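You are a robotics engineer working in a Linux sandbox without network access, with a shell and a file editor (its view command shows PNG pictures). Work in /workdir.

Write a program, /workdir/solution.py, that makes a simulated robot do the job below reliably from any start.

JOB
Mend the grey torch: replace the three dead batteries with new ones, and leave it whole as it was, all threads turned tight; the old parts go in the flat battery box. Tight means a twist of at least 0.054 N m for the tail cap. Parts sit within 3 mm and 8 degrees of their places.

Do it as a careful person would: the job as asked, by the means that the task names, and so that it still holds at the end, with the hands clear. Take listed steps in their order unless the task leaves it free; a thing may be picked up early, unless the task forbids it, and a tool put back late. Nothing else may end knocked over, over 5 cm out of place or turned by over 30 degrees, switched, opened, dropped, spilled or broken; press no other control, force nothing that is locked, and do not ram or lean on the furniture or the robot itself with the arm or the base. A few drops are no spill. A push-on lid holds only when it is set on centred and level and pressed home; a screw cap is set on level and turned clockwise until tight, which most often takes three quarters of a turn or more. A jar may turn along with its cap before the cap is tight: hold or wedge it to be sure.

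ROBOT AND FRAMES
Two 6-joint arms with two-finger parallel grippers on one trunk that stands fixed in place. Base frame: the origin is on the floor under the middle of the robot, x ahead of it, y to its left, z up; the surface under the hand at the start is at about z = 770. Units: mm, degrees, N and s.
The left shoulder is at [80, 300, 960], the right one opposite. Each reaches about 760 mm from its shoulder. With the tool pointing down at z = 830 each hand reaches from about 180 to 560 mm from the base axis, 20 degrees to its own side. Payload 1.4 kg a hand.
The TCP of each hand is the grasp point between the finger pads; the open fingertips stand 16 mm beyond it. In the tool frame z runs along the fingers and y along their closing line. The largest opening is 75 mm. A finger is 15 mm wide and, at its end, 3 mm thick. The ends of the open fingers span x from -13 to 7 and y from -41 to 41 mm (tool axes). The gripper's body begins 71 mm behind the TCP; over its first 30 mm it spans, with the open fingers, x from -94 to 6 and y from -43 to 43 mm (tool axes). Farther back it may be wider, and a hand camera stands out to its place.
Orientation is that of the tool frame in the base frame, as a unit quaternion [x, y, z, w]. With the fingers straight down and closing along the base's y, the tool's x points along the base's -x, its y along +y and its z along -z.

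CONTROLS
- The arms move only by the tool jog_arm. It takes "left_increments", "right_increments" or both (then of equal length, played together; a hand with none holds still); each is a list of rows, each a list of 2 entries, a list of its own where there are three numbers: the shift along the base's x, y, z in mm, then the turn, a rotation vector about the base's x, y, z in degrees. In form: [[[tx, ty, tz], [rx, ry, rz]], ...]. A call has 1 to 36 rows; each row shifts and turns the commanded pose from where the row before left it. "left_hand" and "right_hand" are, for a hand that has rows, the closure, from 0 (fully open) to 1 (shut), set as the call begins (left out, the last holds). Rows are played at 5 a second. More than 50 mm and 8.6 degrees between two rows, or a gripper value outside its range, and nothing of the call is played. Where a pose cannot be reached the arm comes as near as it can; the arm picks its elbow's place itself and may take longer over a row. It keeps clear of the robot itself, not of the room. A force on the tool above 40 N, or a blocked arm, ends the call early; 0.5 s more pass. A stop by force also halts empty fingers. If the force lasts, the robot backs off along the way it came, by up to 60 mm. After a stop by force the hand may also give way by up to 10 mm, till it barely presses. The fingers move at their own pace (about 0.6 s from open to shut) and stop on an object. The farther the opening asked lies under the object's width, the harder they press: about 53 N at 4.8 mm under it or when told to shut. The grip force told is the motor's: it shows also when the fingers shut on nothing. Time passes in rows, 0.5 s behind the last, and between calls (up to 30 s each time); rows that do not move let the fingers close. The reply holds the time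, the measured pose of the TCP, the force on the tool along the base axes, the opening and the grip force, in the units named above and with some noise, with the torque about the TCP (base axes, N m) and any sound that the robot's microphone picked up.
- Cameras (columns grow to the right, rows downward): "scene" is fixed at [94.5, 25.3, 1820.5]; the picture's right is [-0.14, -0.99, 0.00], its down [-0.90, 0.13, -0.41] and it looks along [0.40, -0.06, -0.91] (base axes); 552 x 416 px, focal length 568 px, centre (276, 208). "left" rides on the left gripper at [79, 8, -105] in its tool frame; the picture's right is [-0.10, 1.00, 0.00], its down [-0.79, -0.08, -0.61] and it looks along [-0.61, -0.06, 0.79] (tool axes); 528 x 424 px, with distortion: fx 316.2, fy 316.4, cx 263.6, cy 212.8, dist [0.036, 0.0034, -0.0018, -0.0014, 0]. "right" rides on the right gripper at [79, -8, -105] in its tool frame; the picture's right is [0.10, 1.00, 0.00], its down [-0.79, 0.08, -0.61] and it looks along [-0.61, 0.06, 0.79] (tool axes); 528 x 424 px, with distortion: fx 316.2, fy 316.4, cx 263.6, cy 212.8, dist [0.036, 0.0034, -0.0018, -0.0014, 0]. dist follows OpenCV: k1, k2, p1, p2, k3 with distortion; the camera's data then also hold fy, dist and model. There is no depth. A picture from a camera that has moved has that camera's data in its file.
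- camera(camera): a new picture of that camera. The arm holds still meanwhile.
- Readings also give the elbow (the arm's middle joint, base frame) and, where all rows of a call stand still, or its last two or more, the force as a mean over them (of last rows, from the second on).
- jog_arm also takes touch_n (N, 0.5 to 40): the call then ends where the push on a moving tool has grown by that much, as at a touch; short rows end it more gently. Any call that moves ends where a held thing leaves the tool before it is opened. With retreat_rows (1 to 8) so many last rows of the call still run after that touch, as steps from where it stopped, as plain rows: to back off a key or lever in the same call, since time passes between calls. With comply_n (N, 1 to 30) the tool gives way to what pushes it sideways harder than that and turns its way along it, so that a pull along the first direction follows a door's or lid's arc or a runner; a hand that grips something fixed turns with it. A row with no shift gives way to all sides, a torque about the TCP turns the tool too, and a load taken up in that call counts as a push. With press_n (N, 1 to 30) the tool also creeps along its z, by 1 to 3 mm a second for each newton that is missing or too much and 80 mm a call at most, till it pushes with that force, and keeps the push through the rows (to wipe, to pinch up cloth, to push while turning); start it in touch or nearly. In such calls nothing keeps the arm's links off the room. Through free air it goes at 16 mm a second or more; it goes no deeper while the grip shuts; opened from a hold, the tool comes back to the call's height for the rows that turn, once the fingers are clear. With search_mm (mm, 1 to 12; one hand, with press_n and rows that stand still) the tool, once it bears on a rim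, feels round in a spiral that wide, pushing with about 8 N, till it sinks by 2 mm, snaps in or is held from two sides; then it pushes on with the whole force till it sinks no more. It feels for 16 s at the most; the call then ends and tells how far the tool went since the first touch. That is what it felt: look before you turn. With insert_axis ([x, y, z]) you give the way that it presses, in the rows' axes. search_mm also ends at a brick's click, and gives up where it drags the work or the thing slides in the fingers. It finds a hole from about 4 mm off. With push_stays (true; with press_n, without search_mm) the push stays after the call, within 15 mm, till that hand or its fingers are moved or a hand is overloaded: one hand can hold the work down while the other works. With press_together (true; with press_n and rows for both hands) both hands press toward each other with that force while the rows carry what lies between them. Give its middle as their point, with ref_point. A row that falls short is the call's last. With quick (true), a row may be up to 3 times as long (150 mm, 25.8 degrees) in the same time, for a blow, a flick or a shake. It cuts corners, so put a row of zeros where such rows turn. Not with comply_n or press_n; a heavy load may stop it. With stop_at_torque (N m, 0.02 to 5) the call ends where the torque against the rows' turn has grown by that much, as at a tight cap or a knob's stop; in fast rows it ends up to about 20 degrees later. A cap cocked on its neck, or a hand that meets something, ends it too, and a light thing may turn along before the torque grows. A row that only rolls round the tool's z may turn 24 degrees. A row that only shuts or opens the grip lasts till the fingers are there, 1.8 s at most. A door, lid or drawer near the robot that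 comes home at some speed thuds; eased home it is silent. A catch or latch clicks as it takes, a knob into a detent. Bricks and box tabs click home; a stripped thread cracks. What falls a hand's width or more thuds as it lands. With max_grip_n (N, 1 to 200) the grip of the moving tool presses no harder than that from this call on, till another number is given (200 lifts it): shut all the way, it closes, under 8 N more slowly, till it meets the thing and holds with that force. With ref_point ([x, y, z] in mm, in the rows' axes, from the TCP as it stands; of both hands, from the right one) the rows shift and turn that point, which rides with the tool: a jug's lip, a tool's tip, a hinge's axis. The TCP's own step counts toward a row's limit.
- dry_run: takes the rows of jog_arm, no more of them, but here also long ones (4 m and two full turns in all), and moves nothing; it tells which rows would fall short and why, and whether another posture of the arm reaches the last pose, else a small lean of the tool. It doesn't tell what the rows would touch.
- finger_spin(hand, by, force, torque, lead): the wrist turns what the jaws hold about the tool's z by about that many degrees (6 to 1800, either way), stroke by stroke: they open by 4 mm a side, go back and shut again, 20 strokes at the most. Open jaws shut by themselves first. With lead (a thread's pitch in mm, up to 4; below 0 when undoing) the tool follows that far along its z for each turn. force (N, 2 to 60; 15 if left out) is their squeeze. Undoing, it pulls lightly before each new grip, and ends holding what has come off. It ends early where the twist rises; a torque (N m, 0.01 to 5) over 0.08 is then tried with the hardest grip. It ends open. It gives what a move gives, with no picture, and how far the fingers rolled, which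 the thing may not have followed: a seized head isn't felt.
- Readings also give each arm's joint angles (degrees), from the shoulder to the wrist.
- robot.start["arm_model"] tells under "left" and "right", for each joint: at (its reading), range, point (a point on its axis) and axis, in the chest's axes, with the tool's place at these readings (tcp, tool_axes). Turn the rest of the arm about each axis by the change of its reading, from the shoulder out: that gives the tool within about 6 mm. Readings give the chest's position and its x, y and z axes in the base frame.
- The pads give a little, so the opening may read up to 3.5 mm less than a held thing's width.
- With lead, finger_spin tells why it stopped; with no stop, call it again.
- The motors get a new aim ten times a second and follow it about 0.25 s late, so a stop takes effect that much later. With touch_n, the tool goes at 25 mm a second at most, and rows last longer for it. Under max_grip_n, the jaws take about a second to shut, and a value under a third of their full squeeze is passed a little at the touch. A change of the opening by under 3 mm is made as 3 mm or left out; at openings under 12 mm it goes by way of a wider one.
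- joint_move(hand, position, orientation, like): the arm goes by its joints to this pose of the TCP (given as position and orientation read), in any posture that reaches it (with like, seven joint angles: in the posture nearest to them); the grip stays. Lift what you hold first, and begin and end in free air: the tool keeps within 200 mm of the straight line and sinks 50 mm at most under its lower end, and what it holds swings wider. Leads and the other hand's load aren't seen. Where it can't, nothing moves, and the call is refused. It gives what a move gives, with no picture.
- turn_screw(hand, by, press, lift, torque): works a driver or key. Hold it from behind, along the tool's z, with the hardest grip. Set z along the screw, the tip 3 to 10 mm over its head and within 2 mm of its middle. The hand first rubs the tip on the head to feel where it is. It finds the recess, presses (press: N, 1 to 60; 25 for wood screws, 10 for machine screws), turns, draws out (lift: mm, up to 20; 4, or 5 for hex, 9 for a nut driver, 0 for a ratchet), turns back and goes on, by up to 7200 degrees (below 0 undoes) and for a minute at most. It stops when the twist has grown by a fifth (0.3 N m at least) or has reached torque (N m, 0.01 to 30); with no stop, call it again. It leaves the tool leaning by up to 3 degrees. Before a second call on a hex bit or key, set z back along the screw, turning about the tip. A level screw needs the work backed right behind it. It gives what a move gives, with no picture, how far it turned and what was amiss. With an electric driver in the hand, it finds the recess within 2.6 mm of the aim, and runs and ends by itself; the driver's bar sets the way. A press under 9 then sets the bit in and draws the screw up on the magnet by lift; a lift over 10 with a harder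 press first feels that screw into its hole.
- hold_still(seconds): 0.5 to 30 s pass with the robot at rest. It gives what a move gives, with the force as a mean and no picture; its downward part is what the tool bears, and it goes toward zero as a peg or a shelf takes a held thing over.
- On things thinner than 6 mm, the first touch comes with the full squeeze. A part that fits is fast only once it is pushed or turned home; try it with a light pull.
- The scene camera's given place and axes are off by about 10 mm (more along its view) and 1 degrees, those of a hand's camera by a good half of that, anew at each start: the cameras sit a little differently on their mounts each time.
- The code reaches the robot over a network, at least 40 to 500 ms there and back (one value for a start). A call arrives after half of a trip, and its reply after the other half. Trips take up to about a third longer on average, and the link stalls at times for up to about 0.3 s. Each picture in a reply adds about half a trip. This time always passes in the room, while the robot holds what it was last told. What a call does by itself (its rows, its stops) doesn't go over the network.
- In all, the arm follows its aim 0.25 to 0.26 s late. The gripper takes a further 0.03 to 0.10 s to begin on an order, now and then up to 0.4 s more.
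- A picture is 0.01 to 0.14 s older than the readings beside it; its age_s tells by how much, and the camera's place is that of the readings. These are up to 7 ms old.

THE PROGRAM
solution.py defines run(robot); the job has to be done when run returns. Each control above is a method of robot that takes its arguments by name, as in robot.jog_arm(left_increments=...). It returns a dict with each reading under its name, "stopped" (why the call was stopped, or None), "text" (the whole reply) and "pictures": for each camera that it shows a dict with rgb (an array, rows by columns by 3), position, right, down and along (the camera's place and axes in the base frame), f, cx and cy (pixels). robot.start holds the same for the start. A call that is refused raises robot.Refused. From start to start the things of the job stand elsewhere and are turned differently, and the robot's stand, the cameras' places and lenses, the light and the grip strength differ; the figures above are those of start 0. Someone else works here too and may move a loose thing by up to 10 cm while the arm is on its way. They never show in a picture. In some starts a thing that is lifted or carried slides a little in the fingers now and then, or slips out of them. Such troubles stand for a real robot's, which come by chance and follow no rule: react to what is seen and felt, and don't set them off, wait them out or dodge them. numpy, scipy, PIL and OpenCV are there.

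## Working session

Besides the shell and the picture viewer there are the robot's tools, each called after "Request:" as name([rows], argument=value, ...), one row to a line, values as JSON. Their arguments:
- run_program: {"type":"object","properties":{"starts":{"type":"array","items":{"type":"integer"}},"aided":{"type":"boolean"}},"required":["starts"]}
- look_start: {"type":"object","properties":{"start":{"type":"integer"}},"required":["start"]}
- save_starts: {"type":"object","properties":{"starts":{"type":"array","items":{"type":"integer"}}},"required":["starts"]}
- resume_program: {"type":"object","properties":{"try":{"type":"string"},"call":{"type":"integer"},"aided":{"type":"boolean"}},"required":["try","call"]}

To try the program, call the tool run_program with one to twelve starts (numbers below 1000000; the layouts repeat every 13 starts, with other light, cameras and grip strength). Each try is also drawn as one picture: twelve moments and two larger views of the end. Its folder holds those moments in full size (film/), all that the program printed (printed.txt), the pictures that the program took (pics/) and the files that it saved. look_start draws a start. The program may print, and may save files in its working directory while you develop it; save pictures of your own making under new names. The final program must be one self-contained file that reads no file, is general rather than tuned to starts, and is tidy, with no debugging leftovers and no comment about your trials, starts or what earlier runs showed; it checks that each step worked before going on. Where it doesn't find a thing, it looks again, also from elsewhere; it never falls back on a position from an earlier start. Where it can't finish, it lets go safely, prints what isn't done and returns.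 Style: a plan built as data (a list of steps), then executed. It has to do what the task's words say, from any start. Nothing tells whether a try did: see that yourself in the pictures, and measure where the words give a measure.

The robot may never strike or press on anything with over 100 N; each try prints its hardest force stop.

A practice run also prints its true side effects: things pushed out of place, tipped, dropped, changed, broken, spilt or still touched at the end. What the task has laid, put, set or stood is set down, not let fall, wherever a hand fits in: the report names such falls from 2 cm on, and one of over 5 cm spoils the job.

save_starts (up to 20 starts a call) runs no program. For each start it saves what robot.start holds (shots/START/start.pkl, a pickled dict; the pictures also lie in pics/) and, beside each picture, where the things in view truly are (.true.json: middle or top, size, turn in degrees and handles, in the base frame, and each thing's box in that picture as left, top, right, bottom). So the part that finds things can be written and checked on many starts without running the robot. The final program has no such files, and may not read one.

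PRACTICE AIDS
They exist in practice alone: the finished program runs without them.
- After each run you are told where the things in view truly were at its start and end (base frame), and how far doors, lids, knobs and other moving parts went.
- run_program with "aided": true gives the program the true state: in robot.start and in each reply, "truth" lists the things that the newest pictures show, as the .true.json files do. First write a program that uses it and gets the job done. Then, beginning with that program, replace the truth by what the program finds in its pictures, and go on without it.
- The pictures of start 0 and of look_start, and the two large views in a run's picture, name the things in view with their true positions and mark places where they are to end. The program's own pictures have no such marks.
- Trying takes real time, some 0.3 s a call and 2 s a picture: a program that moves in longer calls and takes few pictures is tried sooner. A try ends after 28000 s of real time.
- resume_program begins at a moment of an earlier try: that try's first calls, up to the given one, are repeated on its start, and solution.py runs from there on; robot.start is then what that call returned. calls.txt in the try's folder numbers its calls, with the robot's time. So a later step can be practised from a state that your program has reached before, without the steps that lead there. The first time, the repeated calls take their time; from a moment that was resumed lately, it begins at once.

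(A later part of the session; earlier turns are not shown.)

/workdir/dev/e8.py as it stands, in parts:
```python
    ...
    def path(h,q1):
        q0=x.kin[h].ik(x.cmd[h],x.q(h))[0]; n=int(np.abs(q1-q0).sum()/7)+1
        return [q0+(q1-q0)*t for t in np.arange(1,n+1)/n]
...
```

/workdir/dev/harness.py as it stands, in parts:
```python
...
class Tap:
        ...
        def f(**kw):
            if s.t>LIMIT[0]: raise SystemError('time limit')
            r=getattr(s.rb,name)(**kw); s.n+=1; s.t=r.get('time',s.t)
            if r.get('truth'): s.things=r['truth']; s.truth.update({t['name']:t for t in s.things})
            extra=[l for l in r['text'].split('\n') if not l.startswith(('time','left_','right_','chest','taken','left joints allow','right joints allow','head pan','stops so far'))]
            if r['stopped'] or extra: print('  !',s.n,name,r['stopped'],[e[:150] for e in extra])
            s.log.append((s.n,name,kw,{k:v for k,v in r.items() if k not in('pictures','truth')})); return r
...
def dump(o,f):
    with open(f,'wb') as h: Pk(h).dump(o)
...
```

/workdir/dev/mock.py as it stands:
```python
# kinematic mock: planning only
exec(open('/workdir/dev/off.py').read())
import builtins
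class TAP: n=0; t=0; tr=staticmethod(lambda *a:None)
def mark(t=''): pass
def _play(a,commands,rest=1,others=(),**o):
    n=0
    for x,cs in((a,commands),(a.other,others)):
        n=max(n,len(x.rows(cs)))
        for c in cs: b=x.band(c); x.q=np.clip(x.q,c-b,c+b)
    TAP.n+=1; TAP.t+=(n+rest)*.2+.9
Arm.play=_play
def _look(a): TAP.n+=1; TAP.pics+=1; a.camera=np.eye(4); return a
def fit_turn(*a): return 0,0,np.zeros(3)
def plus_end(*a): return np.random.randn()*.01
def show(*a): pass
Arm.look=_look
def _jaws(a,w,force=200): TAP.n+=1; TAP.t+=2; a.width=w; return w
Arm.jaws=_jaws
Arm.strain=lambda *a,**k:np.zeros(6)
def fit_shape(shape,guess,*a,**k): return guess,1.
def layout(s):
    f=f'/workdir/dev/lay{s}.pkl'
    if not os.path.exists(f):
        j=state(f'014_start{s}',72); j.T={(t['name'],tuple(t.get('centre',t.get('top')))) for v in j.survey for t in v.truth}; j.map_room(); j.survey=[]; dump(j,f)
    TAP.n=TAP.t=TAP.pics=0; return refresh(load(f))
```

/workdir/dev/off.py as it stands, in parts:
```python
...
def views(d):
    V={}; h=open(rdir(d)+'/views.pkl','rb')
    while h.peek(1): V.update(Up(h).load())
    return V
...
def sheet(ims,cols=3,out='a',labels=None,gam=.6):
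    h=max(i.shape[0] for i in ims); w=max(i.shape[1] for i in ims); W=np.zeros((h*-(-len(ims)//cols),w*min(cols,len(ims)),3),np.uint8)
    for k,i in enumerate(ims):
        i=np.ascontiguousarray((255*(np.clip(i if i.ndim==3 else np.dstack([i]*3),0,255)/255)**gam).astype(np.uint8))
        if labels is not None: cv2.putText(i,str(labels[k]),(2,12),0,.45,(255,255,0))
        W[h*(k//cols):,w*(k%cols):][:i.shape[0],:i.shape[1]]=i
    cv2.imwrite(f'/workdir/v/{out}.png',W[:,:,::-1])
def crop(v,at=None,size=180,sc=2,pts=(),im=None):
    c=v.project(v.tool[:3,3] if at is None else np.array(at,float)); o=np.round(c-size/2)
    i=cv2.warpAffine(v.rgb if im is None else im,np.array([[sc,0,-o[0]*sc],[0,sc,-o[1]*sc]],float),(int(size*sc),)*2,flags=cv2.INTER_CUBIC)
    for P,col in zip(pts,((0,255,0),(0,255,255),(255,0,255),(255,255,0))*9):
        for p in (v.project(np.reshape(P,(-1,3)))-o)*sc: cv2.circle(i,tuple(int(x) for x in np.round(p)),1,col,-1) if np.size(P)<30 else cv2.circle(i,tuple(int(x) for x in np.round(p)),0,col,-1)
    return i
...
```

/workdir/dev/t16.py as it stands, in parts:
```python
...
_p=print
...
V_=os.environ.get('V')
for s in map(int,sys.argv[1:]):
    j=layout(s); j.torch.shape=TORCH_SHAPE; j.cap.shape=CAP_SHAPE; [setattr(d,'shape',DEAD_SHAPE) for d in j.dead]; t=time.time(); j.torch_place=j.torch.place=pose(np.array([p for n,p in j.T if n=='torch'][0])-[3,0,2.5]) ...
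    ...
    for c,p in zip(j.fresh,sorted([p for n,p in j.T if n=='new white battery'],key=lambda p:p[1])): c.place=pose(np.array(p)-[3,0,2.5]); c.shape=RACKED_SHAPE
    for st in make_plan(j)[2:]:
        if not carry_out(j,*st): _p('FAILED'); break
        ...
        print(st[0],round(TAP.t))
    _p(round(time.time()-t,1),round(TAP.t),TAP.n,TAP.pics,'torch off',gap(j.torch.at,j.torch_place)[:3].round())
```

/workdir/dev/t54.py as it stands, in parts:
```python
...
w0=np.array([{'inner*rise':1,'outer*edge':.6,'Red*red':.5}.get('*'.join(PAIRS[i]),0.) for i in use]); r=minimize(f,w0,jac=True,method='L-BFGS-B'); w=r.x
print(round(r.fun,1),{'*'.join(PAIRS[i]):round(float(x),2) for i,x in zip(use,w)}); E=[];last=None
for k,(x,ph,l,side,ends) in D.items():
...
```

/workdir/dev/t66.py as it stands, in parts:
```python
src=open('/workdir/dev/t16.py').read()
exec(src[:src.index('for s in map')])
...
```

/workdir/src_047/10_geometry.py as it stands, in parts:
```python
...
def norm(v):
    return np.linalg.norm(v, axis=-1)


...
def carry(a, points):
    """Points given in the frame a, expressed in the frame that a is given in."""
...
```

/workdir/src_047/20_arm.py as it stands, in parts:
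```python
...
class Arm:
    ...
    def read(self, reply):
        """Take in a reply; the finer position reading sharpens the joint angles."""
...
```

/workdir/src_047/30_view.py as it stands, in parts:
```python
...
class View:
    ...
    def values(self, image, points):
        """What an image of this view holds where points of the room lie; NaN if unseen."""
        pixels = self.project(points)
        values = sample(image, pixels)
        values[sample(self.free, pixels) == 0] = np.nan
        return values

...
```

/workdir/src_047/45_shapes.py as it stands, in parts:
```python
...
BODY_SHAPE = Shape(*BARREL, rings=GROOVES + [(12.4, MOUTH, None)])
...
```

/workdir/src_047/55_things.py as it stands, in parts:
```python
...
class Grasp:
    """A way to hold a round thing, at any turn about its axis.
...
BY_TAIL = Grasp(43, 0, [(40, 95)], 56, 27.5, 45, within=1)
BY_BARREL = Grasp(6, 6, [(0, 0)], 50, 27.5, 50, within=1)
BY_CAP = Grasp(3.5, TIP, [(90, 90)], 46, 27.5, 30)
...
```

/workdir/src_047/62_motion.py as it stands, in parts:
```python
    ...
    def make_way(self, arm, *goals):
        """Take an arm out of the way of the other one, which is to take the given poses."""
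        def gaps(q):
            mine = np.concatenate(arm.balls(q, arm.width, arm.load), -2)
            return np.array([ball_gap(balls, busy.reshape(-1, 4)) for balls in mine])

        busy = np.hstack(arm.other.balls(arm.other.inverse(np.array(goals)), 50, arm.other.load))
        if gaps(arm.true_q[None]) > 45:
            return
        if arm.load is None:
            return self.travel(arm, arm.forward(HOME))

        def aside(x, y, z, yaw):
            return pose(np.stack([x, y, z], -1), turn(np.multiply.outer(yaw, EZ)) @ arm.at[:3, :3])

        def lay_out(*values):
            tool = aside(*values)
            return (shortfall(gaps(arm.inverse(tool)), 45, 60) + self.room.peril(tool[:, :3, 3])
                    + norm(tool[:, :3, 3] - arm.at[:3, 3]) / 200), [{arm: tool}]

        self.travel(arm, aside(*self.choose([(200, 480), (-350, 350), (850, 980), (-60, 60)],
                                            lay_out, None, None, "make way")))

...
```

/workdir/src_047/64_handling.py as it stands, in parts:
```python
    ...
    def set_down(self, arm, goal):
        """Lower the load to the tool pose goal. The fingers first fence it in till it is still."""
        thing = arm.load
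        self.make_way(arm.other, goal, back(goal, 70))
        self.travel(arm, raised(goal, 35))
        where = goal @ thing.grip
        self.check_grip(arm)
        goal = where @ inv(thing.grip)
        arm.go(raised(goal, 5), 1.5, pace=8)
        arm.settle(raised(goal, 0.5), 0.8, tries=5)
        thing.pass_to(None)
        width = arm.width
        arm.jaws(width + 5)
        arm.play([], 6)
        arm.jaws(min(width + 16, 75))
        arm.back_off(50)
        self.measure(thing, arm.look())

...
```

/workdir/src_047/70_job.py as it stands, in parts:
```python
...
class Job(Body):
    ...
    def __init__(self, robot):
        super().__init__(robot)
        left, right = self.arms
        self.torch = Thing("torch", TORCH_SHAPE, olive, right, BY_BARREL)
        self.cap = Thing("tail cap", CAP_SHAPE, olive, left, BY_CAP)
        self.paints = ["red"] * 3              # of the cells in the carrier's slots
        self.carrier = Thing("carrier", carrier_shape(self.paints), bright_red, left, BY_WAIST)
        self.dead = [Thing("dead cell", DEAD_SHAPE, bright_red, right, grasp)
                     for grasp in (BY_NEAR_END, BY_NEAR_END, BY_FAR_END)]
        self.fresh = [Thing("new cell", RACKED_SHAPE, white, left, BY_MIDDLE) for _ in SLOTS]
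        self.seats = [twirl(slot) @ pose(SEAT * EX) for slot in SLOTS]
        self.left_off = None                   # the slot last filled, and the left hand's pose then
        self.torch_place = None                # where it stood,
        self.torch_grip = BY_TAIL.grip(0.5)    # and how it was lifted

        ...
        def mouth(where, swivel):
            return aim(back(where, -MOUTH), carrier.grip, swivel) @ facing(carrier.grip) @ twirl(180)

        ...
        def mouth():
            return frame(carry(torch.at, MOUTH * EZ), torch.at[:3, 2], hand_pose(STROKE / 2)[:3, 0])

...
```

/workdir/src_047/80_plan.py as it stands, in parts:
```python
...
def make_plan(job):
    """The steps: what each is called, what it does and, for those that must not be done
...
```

```bash
cd /workdir; cat > dev/t76.py <<'E'
src=open('/workdir/dev/t16.py').read(); head,loop=src.split("for s in map(int,sys.argv[1:]):")
exec(head)
C={}
def print(*a,**k):
    if a[0]=='  choose' and a[1] not in('look','make way'): C.setdefault(a[1]+('2' if j.cap.holder is None and j.cap.place is not None and j.cap not in j.things else ''),[]).append(float(a[3]))
loop=loop.replace("for st in make_plan(j)[2:]:","for st in [x for x in make_plan(j)[2:] if 'cell' not in x[0] and 'box' not in x[0]]:").replace("_p(round","print(round")
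for p in map(float,sys.argv[1:]):
    BY_BARREL.pitches[:]=p; C.clear()
    exec("for s in 0,2,4,5,6,9,10:"+loop)
    _p('pitch',p)
    for k,v in C.items():
        if 'tail cap' not in k: _p('  ',k,np.round(v,1))
E
(timeout 560 python3 dev/t76.py 0 -8 > /tmp/m1.txt 2>&1 &) ; timeout 560 python3 dev/t76.py -15 -24 > /tmp/m2.txt 2>&1; sleep 15; cat /tmp/m1.txt /tmp/m2.txt | cut -c1-200
```

```text
pitch (420.0, 257.0, 798.0)
   pick up the torch [0.8 0.3 1.1 0.2 0.5 0.9 0.1]
   hand over the torch [1.6 1.7 1.5 1.5 1.5 1.6 1.4]
   turn the cap [2.5 2.7 2.6 3.4 2.5 3.2 2.5 3.2 2.6 3.1 2.6 3.3 2.4 3.2]
   take out the carrier [3.2 2.8 2.5 2.6 3.  2.5 2.8]
   put in the carrier [1.6 1.6 1.6 1.8 1.8 1.7 1.5 1.6]
   turn the cap2 [2.4 2.7 2.7 2.8 2.6 2.5 2.7]
   hand over the torch2 [1.1 1.8 1.4 1.2 1.6 1.  1.3]
   set down the torch2 [1.  0.3 0.4 1.6 2.4 3.4 1.1]
pitch (420.0, 257.0, 798.0)
   pick up the torch [0.8 0.3 1.1 0.2 0.5 0.9 0.1]
   hand over the torch [1.6 1.5 1.5 1.5 1.6 1.6 1.5]
   turn the cap [1.  1.3 1.1 1.8 1.  1.9 0.9 1.8 1.1 1.8 1.3 1.8 0.9 1.9]
   take out the carrier [2.3 2.8 3.1 3.2 2.9 2.5 2.6]
   put in the carrier [2.  1.7 2.2 2.  1.9 1.6 1.9]
   turn the cap2 [1.  1.5 1.1 1.  1.2 1.  1.1]
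   hand over the torch2 [1.5 1.5 1.3 1.8 1.2 1.1 1.5]
   set down the torch2 [1.  0.6 0.9 1.6 2.6 3.5 1.2]
pitch (420.0, 257.0, 798.0)
   pick up the torch [0.8 0.3 1.1 0.2 0.5 0.9 0.1]
   hand over the torch [1.6 1.5 1.6 1.6 1.6 1.7 1.5]
   turn the cap [1.3 1.4 1.2 1.9 1.2 1.3 1.2 1.8 1.1 1.9 1.3 2.  1.  1.9]
   take out the carrier [2.8 2.6 2.6 3.1 2.8 2.6 2.4]
   put in the carrier [1.8 1.8 1.8 2.6 1.6 2.6 2. ]
   turn the cap2 [1.  1.3 1.  1.1 1.4 1.1 1.2]
   hand over the torch2 [1.4 1.4 1.3 1.3 1.2 1.2 1.2]
   set down the torch2 [1.  0.5 0.8 1.8 2.8 3.5 1.4]
pitch (420.0, 257.0, 798.0)
   pick up the torch [0.8 0.3 1.1 0.2 0.5 0.9 0.1]
   hand over the torch [1.6 1.6 1.6 1.5 1.7 1.7 1.5]
   turn the cap [1.3 1.3 1.4 2.2 1.4 1.9 1.3 1.9 1.4 2.  1.6 1.4 1.5 2.1]
   take out the carrier [2.4 2.5 2.7 3.2 2.6 2.8 2.7]
   put in the carrier [2.1 2.8 2.1 2.3 2.  2.1 2.8 3.  1.9]
   turn the cap2 [1.1 1.6 1.2 1.  1.3 1.  1.5]
   hand over the torch2 [1.7 1.7 1.3 1.2 1.8 1.4 1.4]
   set down the torch2 [0.6 0.7 1.1 1.8 2.4 3.2 1.1]
```

```bash
cd /workdir && python3 - <<'E'
import sys; sys.path.insert(0,'/workdir/dev'); from ed import *
sub('55','Grasp(6, 6, [(0, 0)], 50','Grasp(10, 7, [(-10, -10)], 50')
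E
for s in 39 44 45; do echo == $s; awk '/choose put in the carrier/{f=1} /mark .* put the carrier back/{f=0} f' runs/047_start$s/log.txt | grep -E "feel|both|down|ran|sunk|T rel|choose put" | sed 's/  */ /g' | cut -c1-110 | head -42; done
```

```text
== 39
 choose put in the carrier [ 419.58 -116.13 865.17 65.47 41.84 29.28 -60.49 0.89] 1.63
 both [ 2.6 1.5 14.9] [ 2.3 1.4 15.2] [ 4.1 0.6 15.2] [ 2.8 1.8 15.5]
 down 963 [10.5 1.1 -0.6]
 down 969 [ 9.6 0.9 -1. ]
 feel 971 0 4 [ 7.5 0.1 -4.2 -0.1 18.3 -0.3] 5.0 3.0
 feel 974 3 5 [ 14.3 -1.6 -11.2 -0.2 16.7 0.1] 9.0 6.0
 feel 976 5 5 [ 16.6 -1.2 -12. 0.3 16.8 0. ] 12.0 8.0
 feel 978 4 7 [ 18. -0.3 -12.9 0.1 12.6 -0.3] 6.0 8.0
 feel 981 4 7 [ 21. -0.3 -12.8 -0.1 7.6 -0.2] 8.0 9.0
 feel 984 3 7 [ 23.5 0.1 -13.1 -0.2 3.4 -0. ] 9.0 8.0
 ran 986 3 7 [ 23.5 -0.2 -13.1]
 sunk 988 [ 24.1 -1.3 -10.3]
 T rel battery carrier [-3.7 7.8 58.7]
 choose put in the carrier [411.68 -89.51 897.17 97.41 59.43 -1.07 -89.67 0.71] 1.58
 both [ 2.3 3.2 14.7] [-0.3 4.8 13.8] [-0. 5. 13.9]
 down 1013 [ 8.3 5.9 -4.9]
 down 1020 [ 8. 3.9 -3.6]
 down 1022 [ 8.3 1.9 -3.1]
 down 1027 [ 8.8 2. -3.4]
 feel 1029 0 4 [ 7.8 2.8 -6.5 -0. 18.2 -0. ] 4.0 4.0
 feel 1032 3 5 [13.1 2.5 -9. -0.1 17.8 -0. ] 7.0 5.0
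 ran 1033 5 5 [ 25.6 -1.4 -11.9]
 sunk 1035 [ 25.5 -1.7 -11.6]
 T rel battery carrier [-4.3 18.8 63.2]
 choose put in the carrier [421.16 -96.8 853. 84.68 56.05 12.01 -69.96 0.69] 0.96
 both [ 2. 4. 15.4] [ 3.7 4.4 15.6] [ 0.5 1.2 21.2] [ 1.6 0.4 17.6]
 down 1060 [11.1 3. -3.3]
 down 1063 [ 9.9 5.4 -4.3]
 down 1068 [ 9.8 1.4 -2.5]
 down 1072 [10.7 5.2 -2.9]
 feel 1074 0 4 [ 7.1 6.8 -10.7 -0. 18.4 -0.1] 6.0 5.0
 feel 1077 3 5 [ 16. 8.7 -13. -0.1 17.6 0.4] 8.0 7.0
 ran 1078 5 5 [ 27.3 3.1 -18.2]
 sunk 1080 [ 26.4 2.8 -17.8]
 T rel battery carrier [-8.1 16.5 59.4]
 choose put in the carrier [430.53 -93.02 931.37 91.13 59.55 -1.61 -83.28 0.51] 1.78
 both [ 2.5 2.4 14.3] [ 2. 4.4 13.7] [ 1.6 3.7 13.8]
 down 1100 [ 9. 1.7 -4.5]
 down 1103 [ 9.2 3.4 -5.8]
 down 1108 [ 8.9 6.2 -7.9]
 down 1112 [ 8.5 6. -6.6]
 feel 1114 0 4 [ 7.9 5.5 -9.1 -0.5 17.8 -0.3] 6.0 4.0
== 44
 choose put in the carrier [ 391.64 -120. 892.33 84.45 53.31 19.57 -86.2 0.19] 2.1
 both [-4. -2.1 14.9] [-4.9 -2.6 15.6] [-5.8 -1.8 14.7] [-4.8 -2.5 15.4]
 down 895 [7.9 1. 1. ]
 feel 897 0 4 [ 5.7 -1. -1.8 -0. 18. 0.2] 3.0 3.0
 feel 900 3 5 [ 9.8 -1.5 -8.9 -0.5 18.2 -0.7] 8.0 7.0
 feel 902 5 5 [12.8 -0.6 -9.1 0.2 17.5 0.3] 10.0 8.0
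 feel 904 4 7 [ 13.7 -2.1 -11.7 -0.8 12.8 0.1] 8.0 9.0
 feel 907 4 7 [ 16.8 -2.4 -12.4 -0.6 7.6 0.3] 9.0 8.0
 feel 910 3 7 [ 19. -2.5 -12.5 -0.6 3.6 0.4] 8.0 8.0
 feel 913 3 7 [ 21.6 -2.7 -12.2 -0.8 -0.5 0.3] 8.0 7.0
 feel 916 0 7 [ 22. -3.2 -12.6 -0.5 -3.4 0.7] 10.0 7.0
 sunk 918 [22.3 -3.4 -9.8]
 T rel battery carrier [-0.6 6.5 57.7]
 choose put in the carrier [373.64 -68.59 883.59 82.42 36.76 24.96 -72.01 0.26] 1.49
 both [-1.6 -2.3 16. ] [-0.6 -1.7 16.1] [-7.3 -6.6 27.1] [-6.3 -6.2 20.7]
 down 943 [ 7.8 -0.9 -3. ]
 feel 945 0 4 [ 1.9 -1. -14.9 0.4 18. 0.3] 7.0 4.0
 feel 948 3 5 [ 12.9 -2.3 -20.6 -0.3 17.6 -0.6] 6.0 4.0
 ran 949 5 5 [ 19.5 -2.5 -23. ]
 sunk 951 [ 19.7 -3.4 -22. ]
 T rel battery carrier [-4.4 12.9 58.4]
 T rel battery carrier [-126.2 39.1 -24.4]
== 45
 choose put in the carrier [400.32 31.4 854.35 -92.85 51.74 63.63 1.81 0.8 ] 1.84
 both [ 1.1 2.8 16.1] [ 0.9 4.2 16. ] [ 1.7 2.8 15.9] [ 1. 3.3 16.1]
 down 824 [ 9.1 -0.7 -0.1]
 feel 826 0 4 [ 9.6 -1.5 -9.2 -0.3 18.6 -0. ] 9.0 5.0
 feel 829 3 5 [ 10.9 -0.6 -11.1 0.1 17.7 0.1] 8.0 8.0
 feel 831 5 5 [ 13.1 -0.8 -12.7 -0.3 17.5 -0.1] 8.0 9.0
 feel 833 4 7 [ 12.5 -0.4 -14.8 -0.2 12.8 0.1] 9.0 8.0
 feel 836 4 7 [ 13.5 -0.4 -15.5 0.3 8. 0.3] 9.0 10.0
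 feel 839 3 7 [ 13.5 -0.7 -17.6 -0.4 4.1 0.4] 9.0 7.0
 feel 842 3 7 [ 13.4 -1.2 -23.3 -0.6 0.3 0.4] 8.0 8.0
 ran 844 0 7 [ 13.1 -1.8 -26. ]
 sunk 846 [ 14.5 -2. -22.6]
 T rel battery carrier [-1.9 0.3 42.5]
 T rel battery carrier [-1.1 0.1 14.1]
```

```bash
cd /workdir; for s in 40 41 42 43 46; do echo == $s; awk '/choose put in the carrier/{f=1} /mark .* put the carrier back/{f=0} f' runs/047_start$s/log.txt | grep -E "feel|down|ran|sunk|T rel|choose put" | sed 's/  */ /g; s/\[ /[/' | awk '/feel/{printf "%s,%s,%s ",$5,$6,$7; next} {print}' | cut -c1-200; done; cat > dev/t77.py <<'E'
exec(open('/workdir/dev/off.py').read())
ims=[];L=[]
for s,ns in (39,[972,979,985,988,1030,1035]),(44,[898,905,911,918,946,951]):
    V=views(f'047_start{s}')
    for n in ns:
        if n in V: v=V[n]; ims.append(crop(v,carry(v.tool,[50,0,6]),260,1.5)); L.append(f'{s}:{n}')
sheet(ims,4,labels=L)
E
python3 dev/t77.py
```

```text
== 40
 choose put in the carrier [324.59 91.52 878.46 -29.9 38.27 19.02 -43.03 0.41] 2.1
 down 858 [10.3 1.8 -1.8]
 down 863 [9.2 0.7 -2.7]
[10.,-0.3,-11.9 [11.9,-0.,-13.1 [14.4,0.2,-14.2 [16.4,-1.2,-16.2 [19.4,-1.2,-16.8  ran 877 3 7 [19.5 -1.1 -17.3]
 sunk 879 [19.5 -1.2 -12.3]
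 T rel battery carrier [-3.9 5.6 58.3]
[19.7,0.1,-15.9 [20.5,-0.8,-17.5  ran 886 4 7 [20.8 -0.5 -18.1]
 sunk 888 [20.8 -0.6 -12.9]
 T rel battery carrier [-6.6 6.3 59.3]
 choose put in the carrier [417.83 113.43 852.76 -67.97 47.88 54.23 -19.99 0.14] 1.08
 down 911 [11.5 -1.3 -0.9]
 down 916 [13.1 -1.3 -2.4]
 down 925 [12.4 -0.8 -1.7]
 down 930 [10.4 -0.9 -0.7]
[13.,-1.1,-7.3 [14.4,-1.2,-9. [16.4,-1.4,-9.8 [17.,-1.2,-11.9 [17.8,-1.1,-13. [17.6,-0.7,-14.1 [17.8,-0.9,-16.4 [15.8,-0.2,-20.9  sunk 953 [16.8 -1.7 -17.1]
 T rel battery carrier [-1.4 1.6 46.6]
 T rel battery carrier [-0.9 -0.1 14. ]
== 41
 choose put in the carrier [392.06 10.89 861.15 -90.56 55.73 59.31 -4.8 0.83] 1.84
 down 866 [9.6 0.5 -1. ]
[9.9,0.1,-2. [14.5,-2.6,-9.7 [18.2,-2.9,-10. [19.,-3.4,-11. [21.5,-3.3,-11.6 [21.9,-3.3,-12.9  ran 883 3 7 [22.4 -3.7 -12.8]
 sunk 885 [20.1 -2.8 -8.4]
 T rel battery carrier [-5.6 0.9 57.6]
[20.4,-1.4,-11.5 [19.7,-1.3,-11.7 [21.,-1.8,-12.6 [20.3,-1.9,-14.9 [19.7,-2.3,-21.1  ran 901 0 7 [18.6 -2.3 -23.9]
 sunk 903 [18.1 -2. -20.1]
 T rel battery carrier [-1.3 1. 43.4]
 T rel battery carrier [0.1 0.2 15.8]
== 42
 choose put in the carrier [340.8 29.42 871.83 -53.25 50.8 22.6 -36.78 0.91] 2.05
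 down 878 [9.2 0.4 -0.4]
[9.9,0.9,-4.3 [12.4,0.,-11.3 [13.8,0.4,-11.8 [14.,-1.1,-15.6 [14.4,-1.,-20.7  ran 892 3 7 [14.2 -1.4 -21.8]
 sunk 894 [13.1 -0.9 -17.9]
 T rel battery carrier [-1.9 3.1 48.9]
 T rel battery carrier [-1. 1.6 16.3]
== 43
 choose put in the carrier [400.88 26.97 857.72 -82.57 57.33 50.82 -7.57 0.64] 1.81
 down 930 [8.2 -0.5 0.3]
[8.2,0.3,-10.8 [9.8,0.1,-12.1 [11.2,-0.1,-11.5 [11.2,0.6,-14.7 [11.5,0.7,-18.7 [10.7,0.1,-27.5  ran 947 3 7 [10.4 0. -29. ]
 sunk 949 [10. 0. -25.1]
 T rel battery carrier [-1.7 -0.7 42.2]
 T rel battery carrier [-1.6 -0.3 15.6]
== 46
 choose put in the carrier [381.71 119.34 857.06 -15.6 52.71 6.82 -51.15 0.62] 1.25
 down 928 [6.7 0.6 -0.7]
[5.2,-0.4,-4.9 [9.,-2.2,-12.6 [13.3,-1.,-10.4 [13.4,-3.1,-13.9 [15.7,-3.4,-14.8 [16.1,-3.3,-15.5 [16.3,-3.8,-18.7  ran 948 0 7 [15.3 -3.7 -20.7]
 sunk 950 [14.8 -1.3 -17.4]
 T rel battery carrier [-2.5 2.5 50.3]
 T rel battery carrier [-1.2 -0.2 13.7]
```

View /workdir/v/a.png

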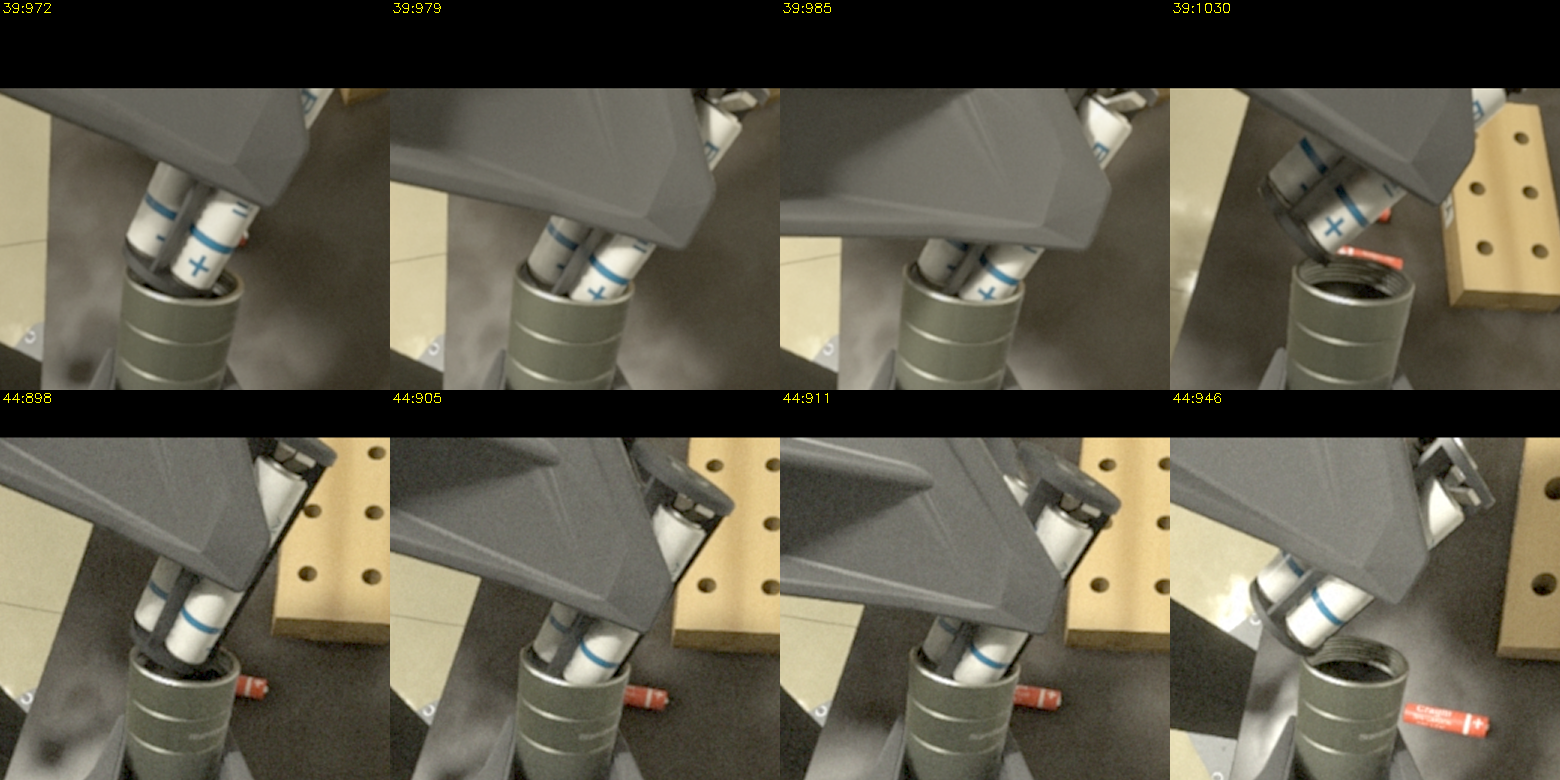

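```bash
cd /workdir
cat > dev/t77.py <<'E'
exec(open('/workdir/dev/off.py').read())
ims=[];L=[];K={}
for s in 40,41,42,43,44,45,46:
    V=views(f'047_start{s}'); ns=[n for n in sorted(V) if V[n].tag.endswith('insert_carrier')][-3:]
    last=[f for n in sorted(V) if n<ns[0] for f in getattr(V[n],'fits',[]) if f[0] is BODY_SHAPE][-1]
    for n in ns:
        v=V[n]; K[s,n]=v; w=[w for sh,w in v.loads if sh is BODY_SHAPE][0]; ims.append(crop(v,carry(w,[0,0,44]),170,1.5)); L.append(f'{s}:{n}')
dump(K,'/workdir/dev/in047.pkl')
sheet(ims,6,labels=L)
E
python3 dev/t77.py; sed -n '26,175p' src/45_shapes.py
```

```text
def in_the_way(points, view, shape):
    """Which points lay within the hands at the time of a view, or in loads other than shape."""
    hidden = [in_hand(carry(inv(tool), points), width) for tool, width in view.hands]
    hidden += [other.holds(carry(inv(where), points)) for other, where in view.loads
               if other is not shape]
    return np.any(hidden, 0)


def pieces(points, outward, paint):
    """An edge cut into pieces of six points, each with its outward way and paint."""
    outward = np.broadcast_to(outward, points.shape)
    return [(p, o.mean(0), paint) for p, o in zip(points.reshape(-1, 6, 3), outward.reshape(-1, 6, 3))]


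class Tub:
    """The shape of an open box, with its origin in the middle of its top. What lies in it is
    given as pairs of a pose and a shape."""

    def __init__(self, size, contents):
        self.size, self.contents = size, contents

    def inset(self, points):
        """How far points lie within the inner faces of the walls."""
        return (self.size[:2] / 2 - 3 - np.abs(points[..., :2])).min(-1)

    def holds(self, points):
        inside = (np.abs(self.inset(points) + 1.2) < 0.6) & (points[..., 2] < -0.6)
        for where, shape in self.contents:
            inside |= shape.holds(carry(inv(where), points))
        return inside

    def edges(self, eye):
        result = []
        for side in range(0, 360, 90):
            ways = heading(side) + np.linspace(-0.75, 0.75, 48)[:, None] * heading(side + 90)
            for inset, depth, paint in (0, 0.5, "red"), (0, 0.5, None), (2.3, 0.5, None), (1, self.size[2], None):
                result += pieces(ways * (self.size / 2 - inset) - depth * EZ, heading(side), paint)
        for where, shape in self.contents:
            result += [(carry(where, points), where[:3, :3] @ outward, paint)
                       for points, outward, paint in shape.edges(carry(inv(where), eye))]
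        return result


class Shape:
    """A thing made of rods along its z axis: (x, y, radius, lower end, upper end, paint).
    Rings (radius, height, paint) are marks on it, and fins are given by their azimuth."""

    def __init__(self, *rods, rings=(), fins=()):
        self.rods, self.rings, self.fins = rods, rings, fins
        self.radius = max(rod[2] for rod in rods)
        self.low, self.high = min(rod[3] for rod in rods), max(rod[4] for rod in rods)
        inset = min(0.7 * self.radius, (self.high - self.low) / 2)
        self.balls = grid([0], [0], np.linspace(self.low + inset, self.high - inset, 4),
                          [self.radius])

    def holds(self, points):
        inside = np.zeros(points.shape[:-1], bool)
        for x, y, radius, low, high, _ in self.rods:
            inside |= ((norm(points[..., :2] - (x, y)) < radius - 0.2)
                       & (points[..., 2] > low + 0.1) & (points[..., 2] < high - 0.1))
        for fin in self.fins:
            local = points @ turn(EZ * fin) - FIN[0] / 2 * EX
            inside |= (np.abs(local) < FIN / 2 - 0.05).all(-1)
        return inside

    def edges(self, eye):
        """Short pieces of the outline as seen from eye: points, outward ways and paint."""
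        def along(low, high):
            return np.linspace(low + 0.5, high - 0.5, 6 * round((high - low) / 7))[:, None] * EZ

        result = []
        for x, y, radius, low, high, paint in self.rods:
            middle = np.array([x, y, 0])
            facing = azimuth(eye - middle)
            half = np.degrees(np.arccos(min(1, radius / norm((eye - middle)[:2]))))
            for way in heading(facing - half), heading(facing + half):
                result += pieces(middle + radius * way + along(low, high), way, paint)
            ways = heading(facing + (np.linspace(-60, 60, 18) if radius < 6 else np.r_[0:360:5]))
            for end, way in (low, -EZ), (high, EZ):
                result += pieces(middle + radius * ways + end * EZ, way, paint)
        for radius, height, paint in self.rings:
            ways = heading(np.r_[0:360:5 if radius > 6 else 10])
            result += pieces(radius * ways + height * EZ, ways, paint)
        for fin, side in itertools.product(self.fins, (-1, 1)):
            way = side * heading(fin + 90)
            result += pieces(FIN[0] * heading(fin) + FIN[1] / 2 * way + along(-22, 22), way, None)
        return result


class Outline:
    """A shape's visible edges in one view, and how the picture looks across each of them."""

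    def __init__(self, shape, where, view, reach):
        eye = carry(inv(where), view.camera[:3, 3])
        points, outward, paints = map(np.array, zip(*shape.edges(eye)))
        ends = points[:, [0, 2, 5], None]
        sight = ends + unit(eye - ends) * np.r_[0.6:25:0.6, 25:100:2][:, None]
        hidden = shape.holds(sight) | in_the_way(carry(where, sight), view, shape)
        pixels = view.project(carry(where, points))
        seen = ~hidden.any((1, 2)) & (sample(view.free, pixels) > 0).all(1)
        self.view, self.points, pixels = view, carry(where, points[seen]), pixels[seen]
        normals = unit(pixels[:, -1] - pixels[:, 0])[:, ::-1] * [1, -1]
        beyond = view.project(carry(where, points[seen, 2] + outward[seen])) - pixels[:, 2]
        self.normals = normals * np.where((beyond * normals).sum(1) < 0, -1, 1)[:, None]
        steps = np.arange(-4 * reach - 4, 4 * reach + 5) / 4
        across = pixels[:, :, None] + steps[:, None] * self.normals[:, None, None]
        colours = sample(np.exp(view.tone - view.ground), across).mean(1)
        level = gaussian_filter1d(colours.mean(2), 20)[:, 4:-4, None]
        drop = (colours[:, :-8] - colours[:, 8:]) / level
        contrast = norm(drop) / 0.2 + (paints[seen] == "olive")[:, None] * np.clip(
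            drop @ [-25, 25, 0], 0, 1)
        for paint, weights in PAINTS.items():
            contrast = np.where((paints[seen] == paint)[:, None], np.maximum(drop @ weights, 0),
                                contrast)
        ridge = -gaussian_filter1d(drop.sum(2), 2, order=1) * 20
        self.scores = np.log1p(np.where((paints[seen] == "line")[:, None], np.maximum(ridge, 0),
                                        contrast))

    def slopes(self, about):
        """By how many pixels each piece moves for a step along and about the axes of a pose."""
        middles = self.points.mean(1)
        nudges = np.array([about @ moved(np.eye(4), step) @ inv(about) for step in np.eye(6) / 10])
        shifts = self.view.project(carry(nudges, middles)) - self.view.project(middles)
        return 10 * (shifts * self.normals).sum(2)


def fit_shape(shape, guess, spread, views, about=None):
    """The pose near guess at which the shape's outline suits the views best.

    spread tells how far off the guess may be, along and about the axes of a pose. Returns
    the pose and by how much the edges there stand out."""
    def rate(steps):
        columns = np.float32(4 * (steps @ slopes + reach))
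        rows = np.broadcast_to(np.arange(len(table), dtype=np.float32), columns.shape).copy()
        edges = cv2.remap(table, columns, rows, cv2.INTER_LINEAR).sum(1)
        return edges - 0.5 * norm(steps + total) ** 2

    spread, random = np.array(spread, float), np.random.default_rng(0)
    about = pose(guess[:3, 3]) if about is None else about
    where, total = guess, np.zeros(6)
    for reach, count, blurs in (48, 15000, (2.5, 1.6, 1)), (16, 0, (1.5, 1, 0.6, 0.3)):
        outlines = [Outline(shape, where, view, reach) for view in views]
        scores = np.vstack([outline.scores for outline in outlines])
        if len(scores) < 6:
            return guess, 0.0
        scores -= scores.mean(1, keepdims=True)
        slopes = np.hstack([outline.slopes(about) for outline in outlines]) * spread[:, None]
        steps = np.vstack([np.zeros((100, 6)), random.normal(size=(count, 6))])
        for blur in blurs:
            table = np.float32(gaussian_filter1d(scores, 4 * blur))
```

View /workdir/v/a.png

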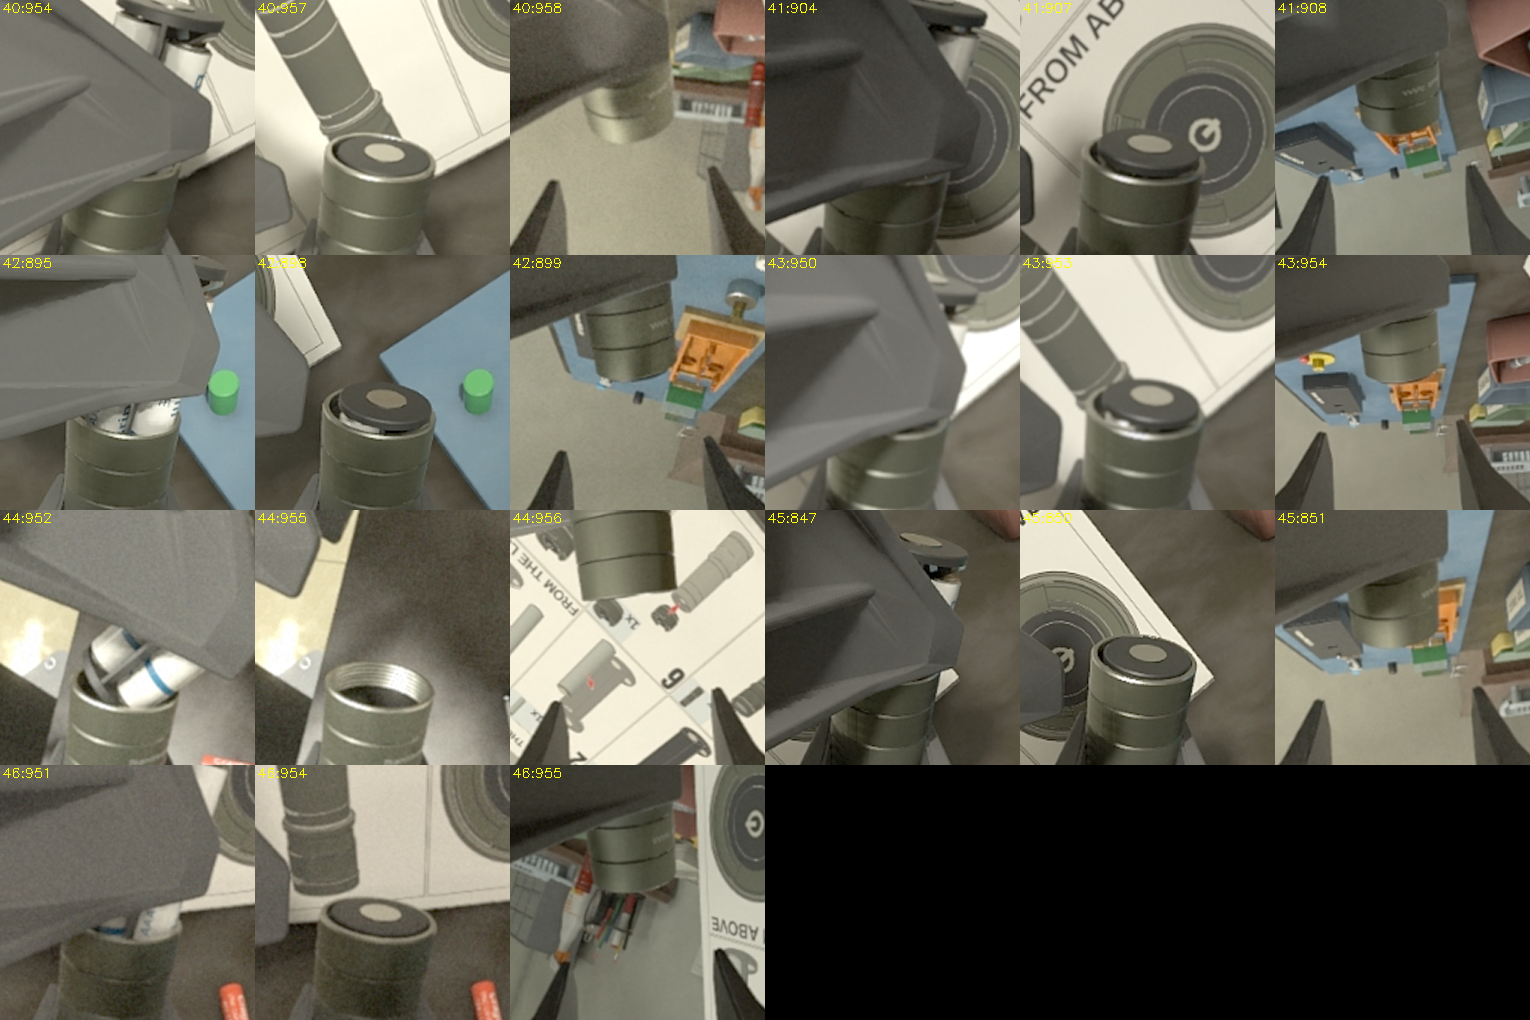

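```bash
cd /workdir && cat src/30_view.py | sed -n '1,89p'; sed -n '176,224p' src/45_shapes.py; cat > dev/t78.py <<'E'
exec(open('/workdir/dev/off.py').read())
K={}
for d in sorted(glob.glob('/workdir/runs/04[67]_start*')):
    run=d.split('/')[-1]; V=views(run)
    for n,v in V.items():
        w=[w for sh,w in v.loads if sh is BODY_SHAPE]
        if w and v.side=='right' and ('check_grip' in v.tag or v.tag.endswith('insert_carrier') and len(v.loads)==1):
            T={t['name']:t for t in v.truth}
            F=[f for f in getattr(v,'fits',[]) if f[0] is BODY_SHAPE]
            inside='battery carrier' in T and 'torch' in T and norm(np.subtract(T['battery carrier']['centre'],T['torch']['centre']))<20
            v.truth=None; K[run,n]=(v,F[-1][2] if F else w[0],inside)
dump(K,'/workdir/dev/mouth.pkl'); print(len(K),sum(x[2] for x in K.values()))
E
timeout 500 python3 dev/t78.py
```

```text
# ---------------------------------------------------------------- pictures

# Outline of one finger in the tool frame, at no opening, as its own camera sees it.
FINGER = np.array([[-38.8, 1.48, -21.3], [-18.4, 0.1, 1.4], [-5.7, 0.16, 15.9], [4.6, 0.16, 15.7],
                   [5.3, 2.67, 16.2], [5.5, 7.54, -11.8], [5.7, 20.63, -43.5]])


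def camera_pose(picture):
    return frame(picture["position"], picture["along"], picture["right"])


def sample(image, pixels):
    """Interpolated values of an image at pixels [..., (column, row)]."""
    flat = np.asarray(pixels, np.float32).reshape(-1, 2)
    padded = np.resize(flat, (len(flat) // 1024 + 1, 1024, 2))
    values = cv2.remap(image, padded, None, cv2.INTER_LINEAR, borderMode=cv2.BORDER_REPLICATE)
    return values.reshape(-1, *image.shape[2:])[:len(flat)].reshape(
        pixels.shape[:-1] + image.shape[2:])


class View:
    """A picture of a hand camera, with the true place from which it was taken."""

    def __init__(self, picture, arm):
        self.rgb, self.side, self.width = picture["rgb"], arm.side, arm.width
        self.focal = np.array([picture["f"], picture.get("fy", picture["f"])])
        self.centre = np.array([picture["cx"], picture["cy"]])
        self.lens = np.array(picture.get("dist", np.zeros(5)), float)
        self.q = arm.inverse(arm.base @ camera_pose(picture) @ inv(arm.read_mount))
        self.lash, self.ground = arm.lash, arm.ground
        self.hands = [(each.at, each.width) for each in (arm, arm.other)]
        self.loads = [(each.load.shape, each.load.at) for each in (arm, arm.other) if each.load]
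        self.locate(arm)

    @property
    def tone(self):
        return np.log(cv2.GaussianBlur(self.rgb.astype(np.float32), (0, 0), 0.7) + 8)

    def locate(self, arm):
        self.tool = arm.forward(self.q + arm.error(self.q, self.lash))
        self.camera = self.tool @ arm.mount
        self.free = np.ones(self.rgb.shape[:2], np.uint8)     # 0 where the hand itself is seen
        finger = np.vstack([FINGER, [[6, 29, -62], [6, 29, -72], [-55, 2, -40]]])
        parts = [(finger + EY * self.width / 2) * [1, side, 1] for side in (-1, 1)]
        parts.append(np.array([[6, -70, -59], [6, 70, -59], [6, 70, -85], [6, -70, -85]]))
        for part in parts:
            cv2.fillPoly(self.free, [self.project(carry(self.tool, part)).round().astype(int)], 0)
        self.free = cv2.erode(self.free, np.ones((5, 5)), borderValue=0)

    def project(self, points, camera=None):
        local = carry(inv(self.camera if camera is None else camera), points)
        flat = np.clip(local[..., :2] / np.maximum(local[..., 2:], 1), -3, 3)
        x, y = flat[..., 0], flat[..., 1]
        k1, k2, p1, p2, k3 = self.lens
        r2 = x * x + y * y
        gain = 1 + r2 * (k1 + r2 * (k2 + r2 * k3)) + 2 * (p1 * y + p2 * x)
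        return np.stack([x * gain + p2 * r2, y * gain + p1 * r2], -1) * self.focal + self.centre

    def colour(self):
        """Lightness, redness and yellowness of each pixel, against the table top's."""
        return (self.tone - self.ground) @ np.float32([[1 / 3, 1, 0], [1 / 3, -1, 1], [1 / 3, 0, -1]])

    def values(self, image, points):
        """What an image of this view holds where points of the room lie; NaN if unseen."""
        pixels = self.project(points)
        values = sample(image, pixels)
        values[sample(self.free, pixels) == 0] = np.nan
        return values

    def flatten(self, pixels):
        """Pixels as points of the undistorted image plane."""
        flat = (np.asarray(pixels, float) - self.centre) / self.focal
        return cv2.undistortPoints(flat.reshape(-1, 1, 2), np.eye(3), self.lens).reshape(flat.shape)

    def rays(self, pixels):
        return unit(np.insert(self.flatten(pixels), 2, 1, -1) @ self.camera[:3, :3].T)

    def on_level(self, pixels, height):
        rays, eye = self.rays(pixels), self.camera[:3, 3]
        return eye + rays * (height - eye[2]) / np.minimum(rays[..., 2:], -1e-3)


def consensus(values):
    """The median over the views that see a point; NaN where none does."""
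    ranked = np.sort(values, 0)
    count = np.isfinite(ranked).sum(0, keepdims=True)
    return np.take_along_axis(ranked, np.r_[(count - 1) // 2, count // 2], 0).mean(0)


            scatter = inv(slopes @ slopes.T / len(table) / (0.5 * blur) ** 2 + 5 / blur * np.eye(6))
            for _ in range(3):
                best = steps[np.argsort(-rate(steps))[:100]]
                tries = random.multivariate_normal(np.zeros(6), scatter, (20, 100)) + best
                steps = np.vstack([best, *tries])
        step = steps[np.argsort(-rate(steps))[:1 if count else 20]].mean(0)
        strength = rate(step[None])[0] / len(table)
        change = about @ moved(np.eye(4), step * spread) @ inv(about)
        where, about, total = change @ where, change @ about, total + step
    return where, strength


def plus_end(cell, view, facing=None):
    """Above 0 if the ring that is printed near a cell's plus end lies up the pose's z axis.
    facing is the azimuth of the side to be looked at, if not the one toward the camera."""
    if facing is None:
        facing = azimuth(carry(inv(cell), view.camera[:3, 3]))
    heights = np.outer([1, -1], np.arange(8, 15.5, 0.5))[..., None] + [-2.5, 0, 2.5]
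    skin = 5.2 * heading(facing + np.arange(-36, 37, 6)) + heights[..., None, None] * EZ
    green = sample(view.tone[..., 1], view.project(carry(cell, skin)))
    steps = green[:, :, 1:2] - green[:, :, ::2]
    ring = np.percentile([steps.min(2), -steps.max(2)], 20, axis=-1).max((0, 2))
    print("  ring", ring)  #D
    return ring[0] - ring[1]


def cross_section(shape, turns, distance):
    """What an eye out on the x axis sees across the carrier, for each of its turns: 0 for
    nothing, 1 to 3 for the fins, less a half for their rims, 4 for red and 5 for white."""
    parts = [(1.07 * (x + 1j * y), 4.8, 4 + (paint == "white"))
             for x, y, _, _, _, paint in shape.rods if paint]
    parts += [(out * np.exp(1j * np.radians(fin)), 0.55, number - 0.5 * (out == 11))
              for number, fin in enumerate(shape.fins, 1) for out in np.arange(0.5, 11.1, 0.5)]
    centres, radii, labels = map(np.array, zip(*parts))
    rays = np.exp(1j * np.arctan2(np.arange(-14, 14.1, 0.25), -distance))
    seen = (centres * np.exp(1j * np.radians(turns))[:, None, None] - distance) / rays[:, None]
    chords = radii ** 2 - seen.imag ** 2
    depths = np.where(chords > 0, seen.real - np.sqrt(np.abs(chords)), np.inf)
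    return np.where(np.isfinite(depths.min(-1)), labels[depths.argmin(-1)], 0)


def stripes(shape, where, view):
    """The tones along the y axis of a pose, each taken over a stretch of its z axis."""
    points = carry(where, grid([0], np.arange(-20, 20.1, 0.25), np.linspace(-17, 17, 24)))
    sight = points + unit(view.camera[:3, 3] - points) * np.r_[2:25, 25:100:3][:, None, None]
    tones = view.values(view.tone - view.ground, points)
    tones[in_the_way(sight, view, shape).any(0)] = np.nan
    tones = tones.reshape(-1, 24, 3).swapaxes(0, 1)
    return np.where(np.isfinite(tones).sum(0) < 4, np.nan, consensus(tones))
92 39
```

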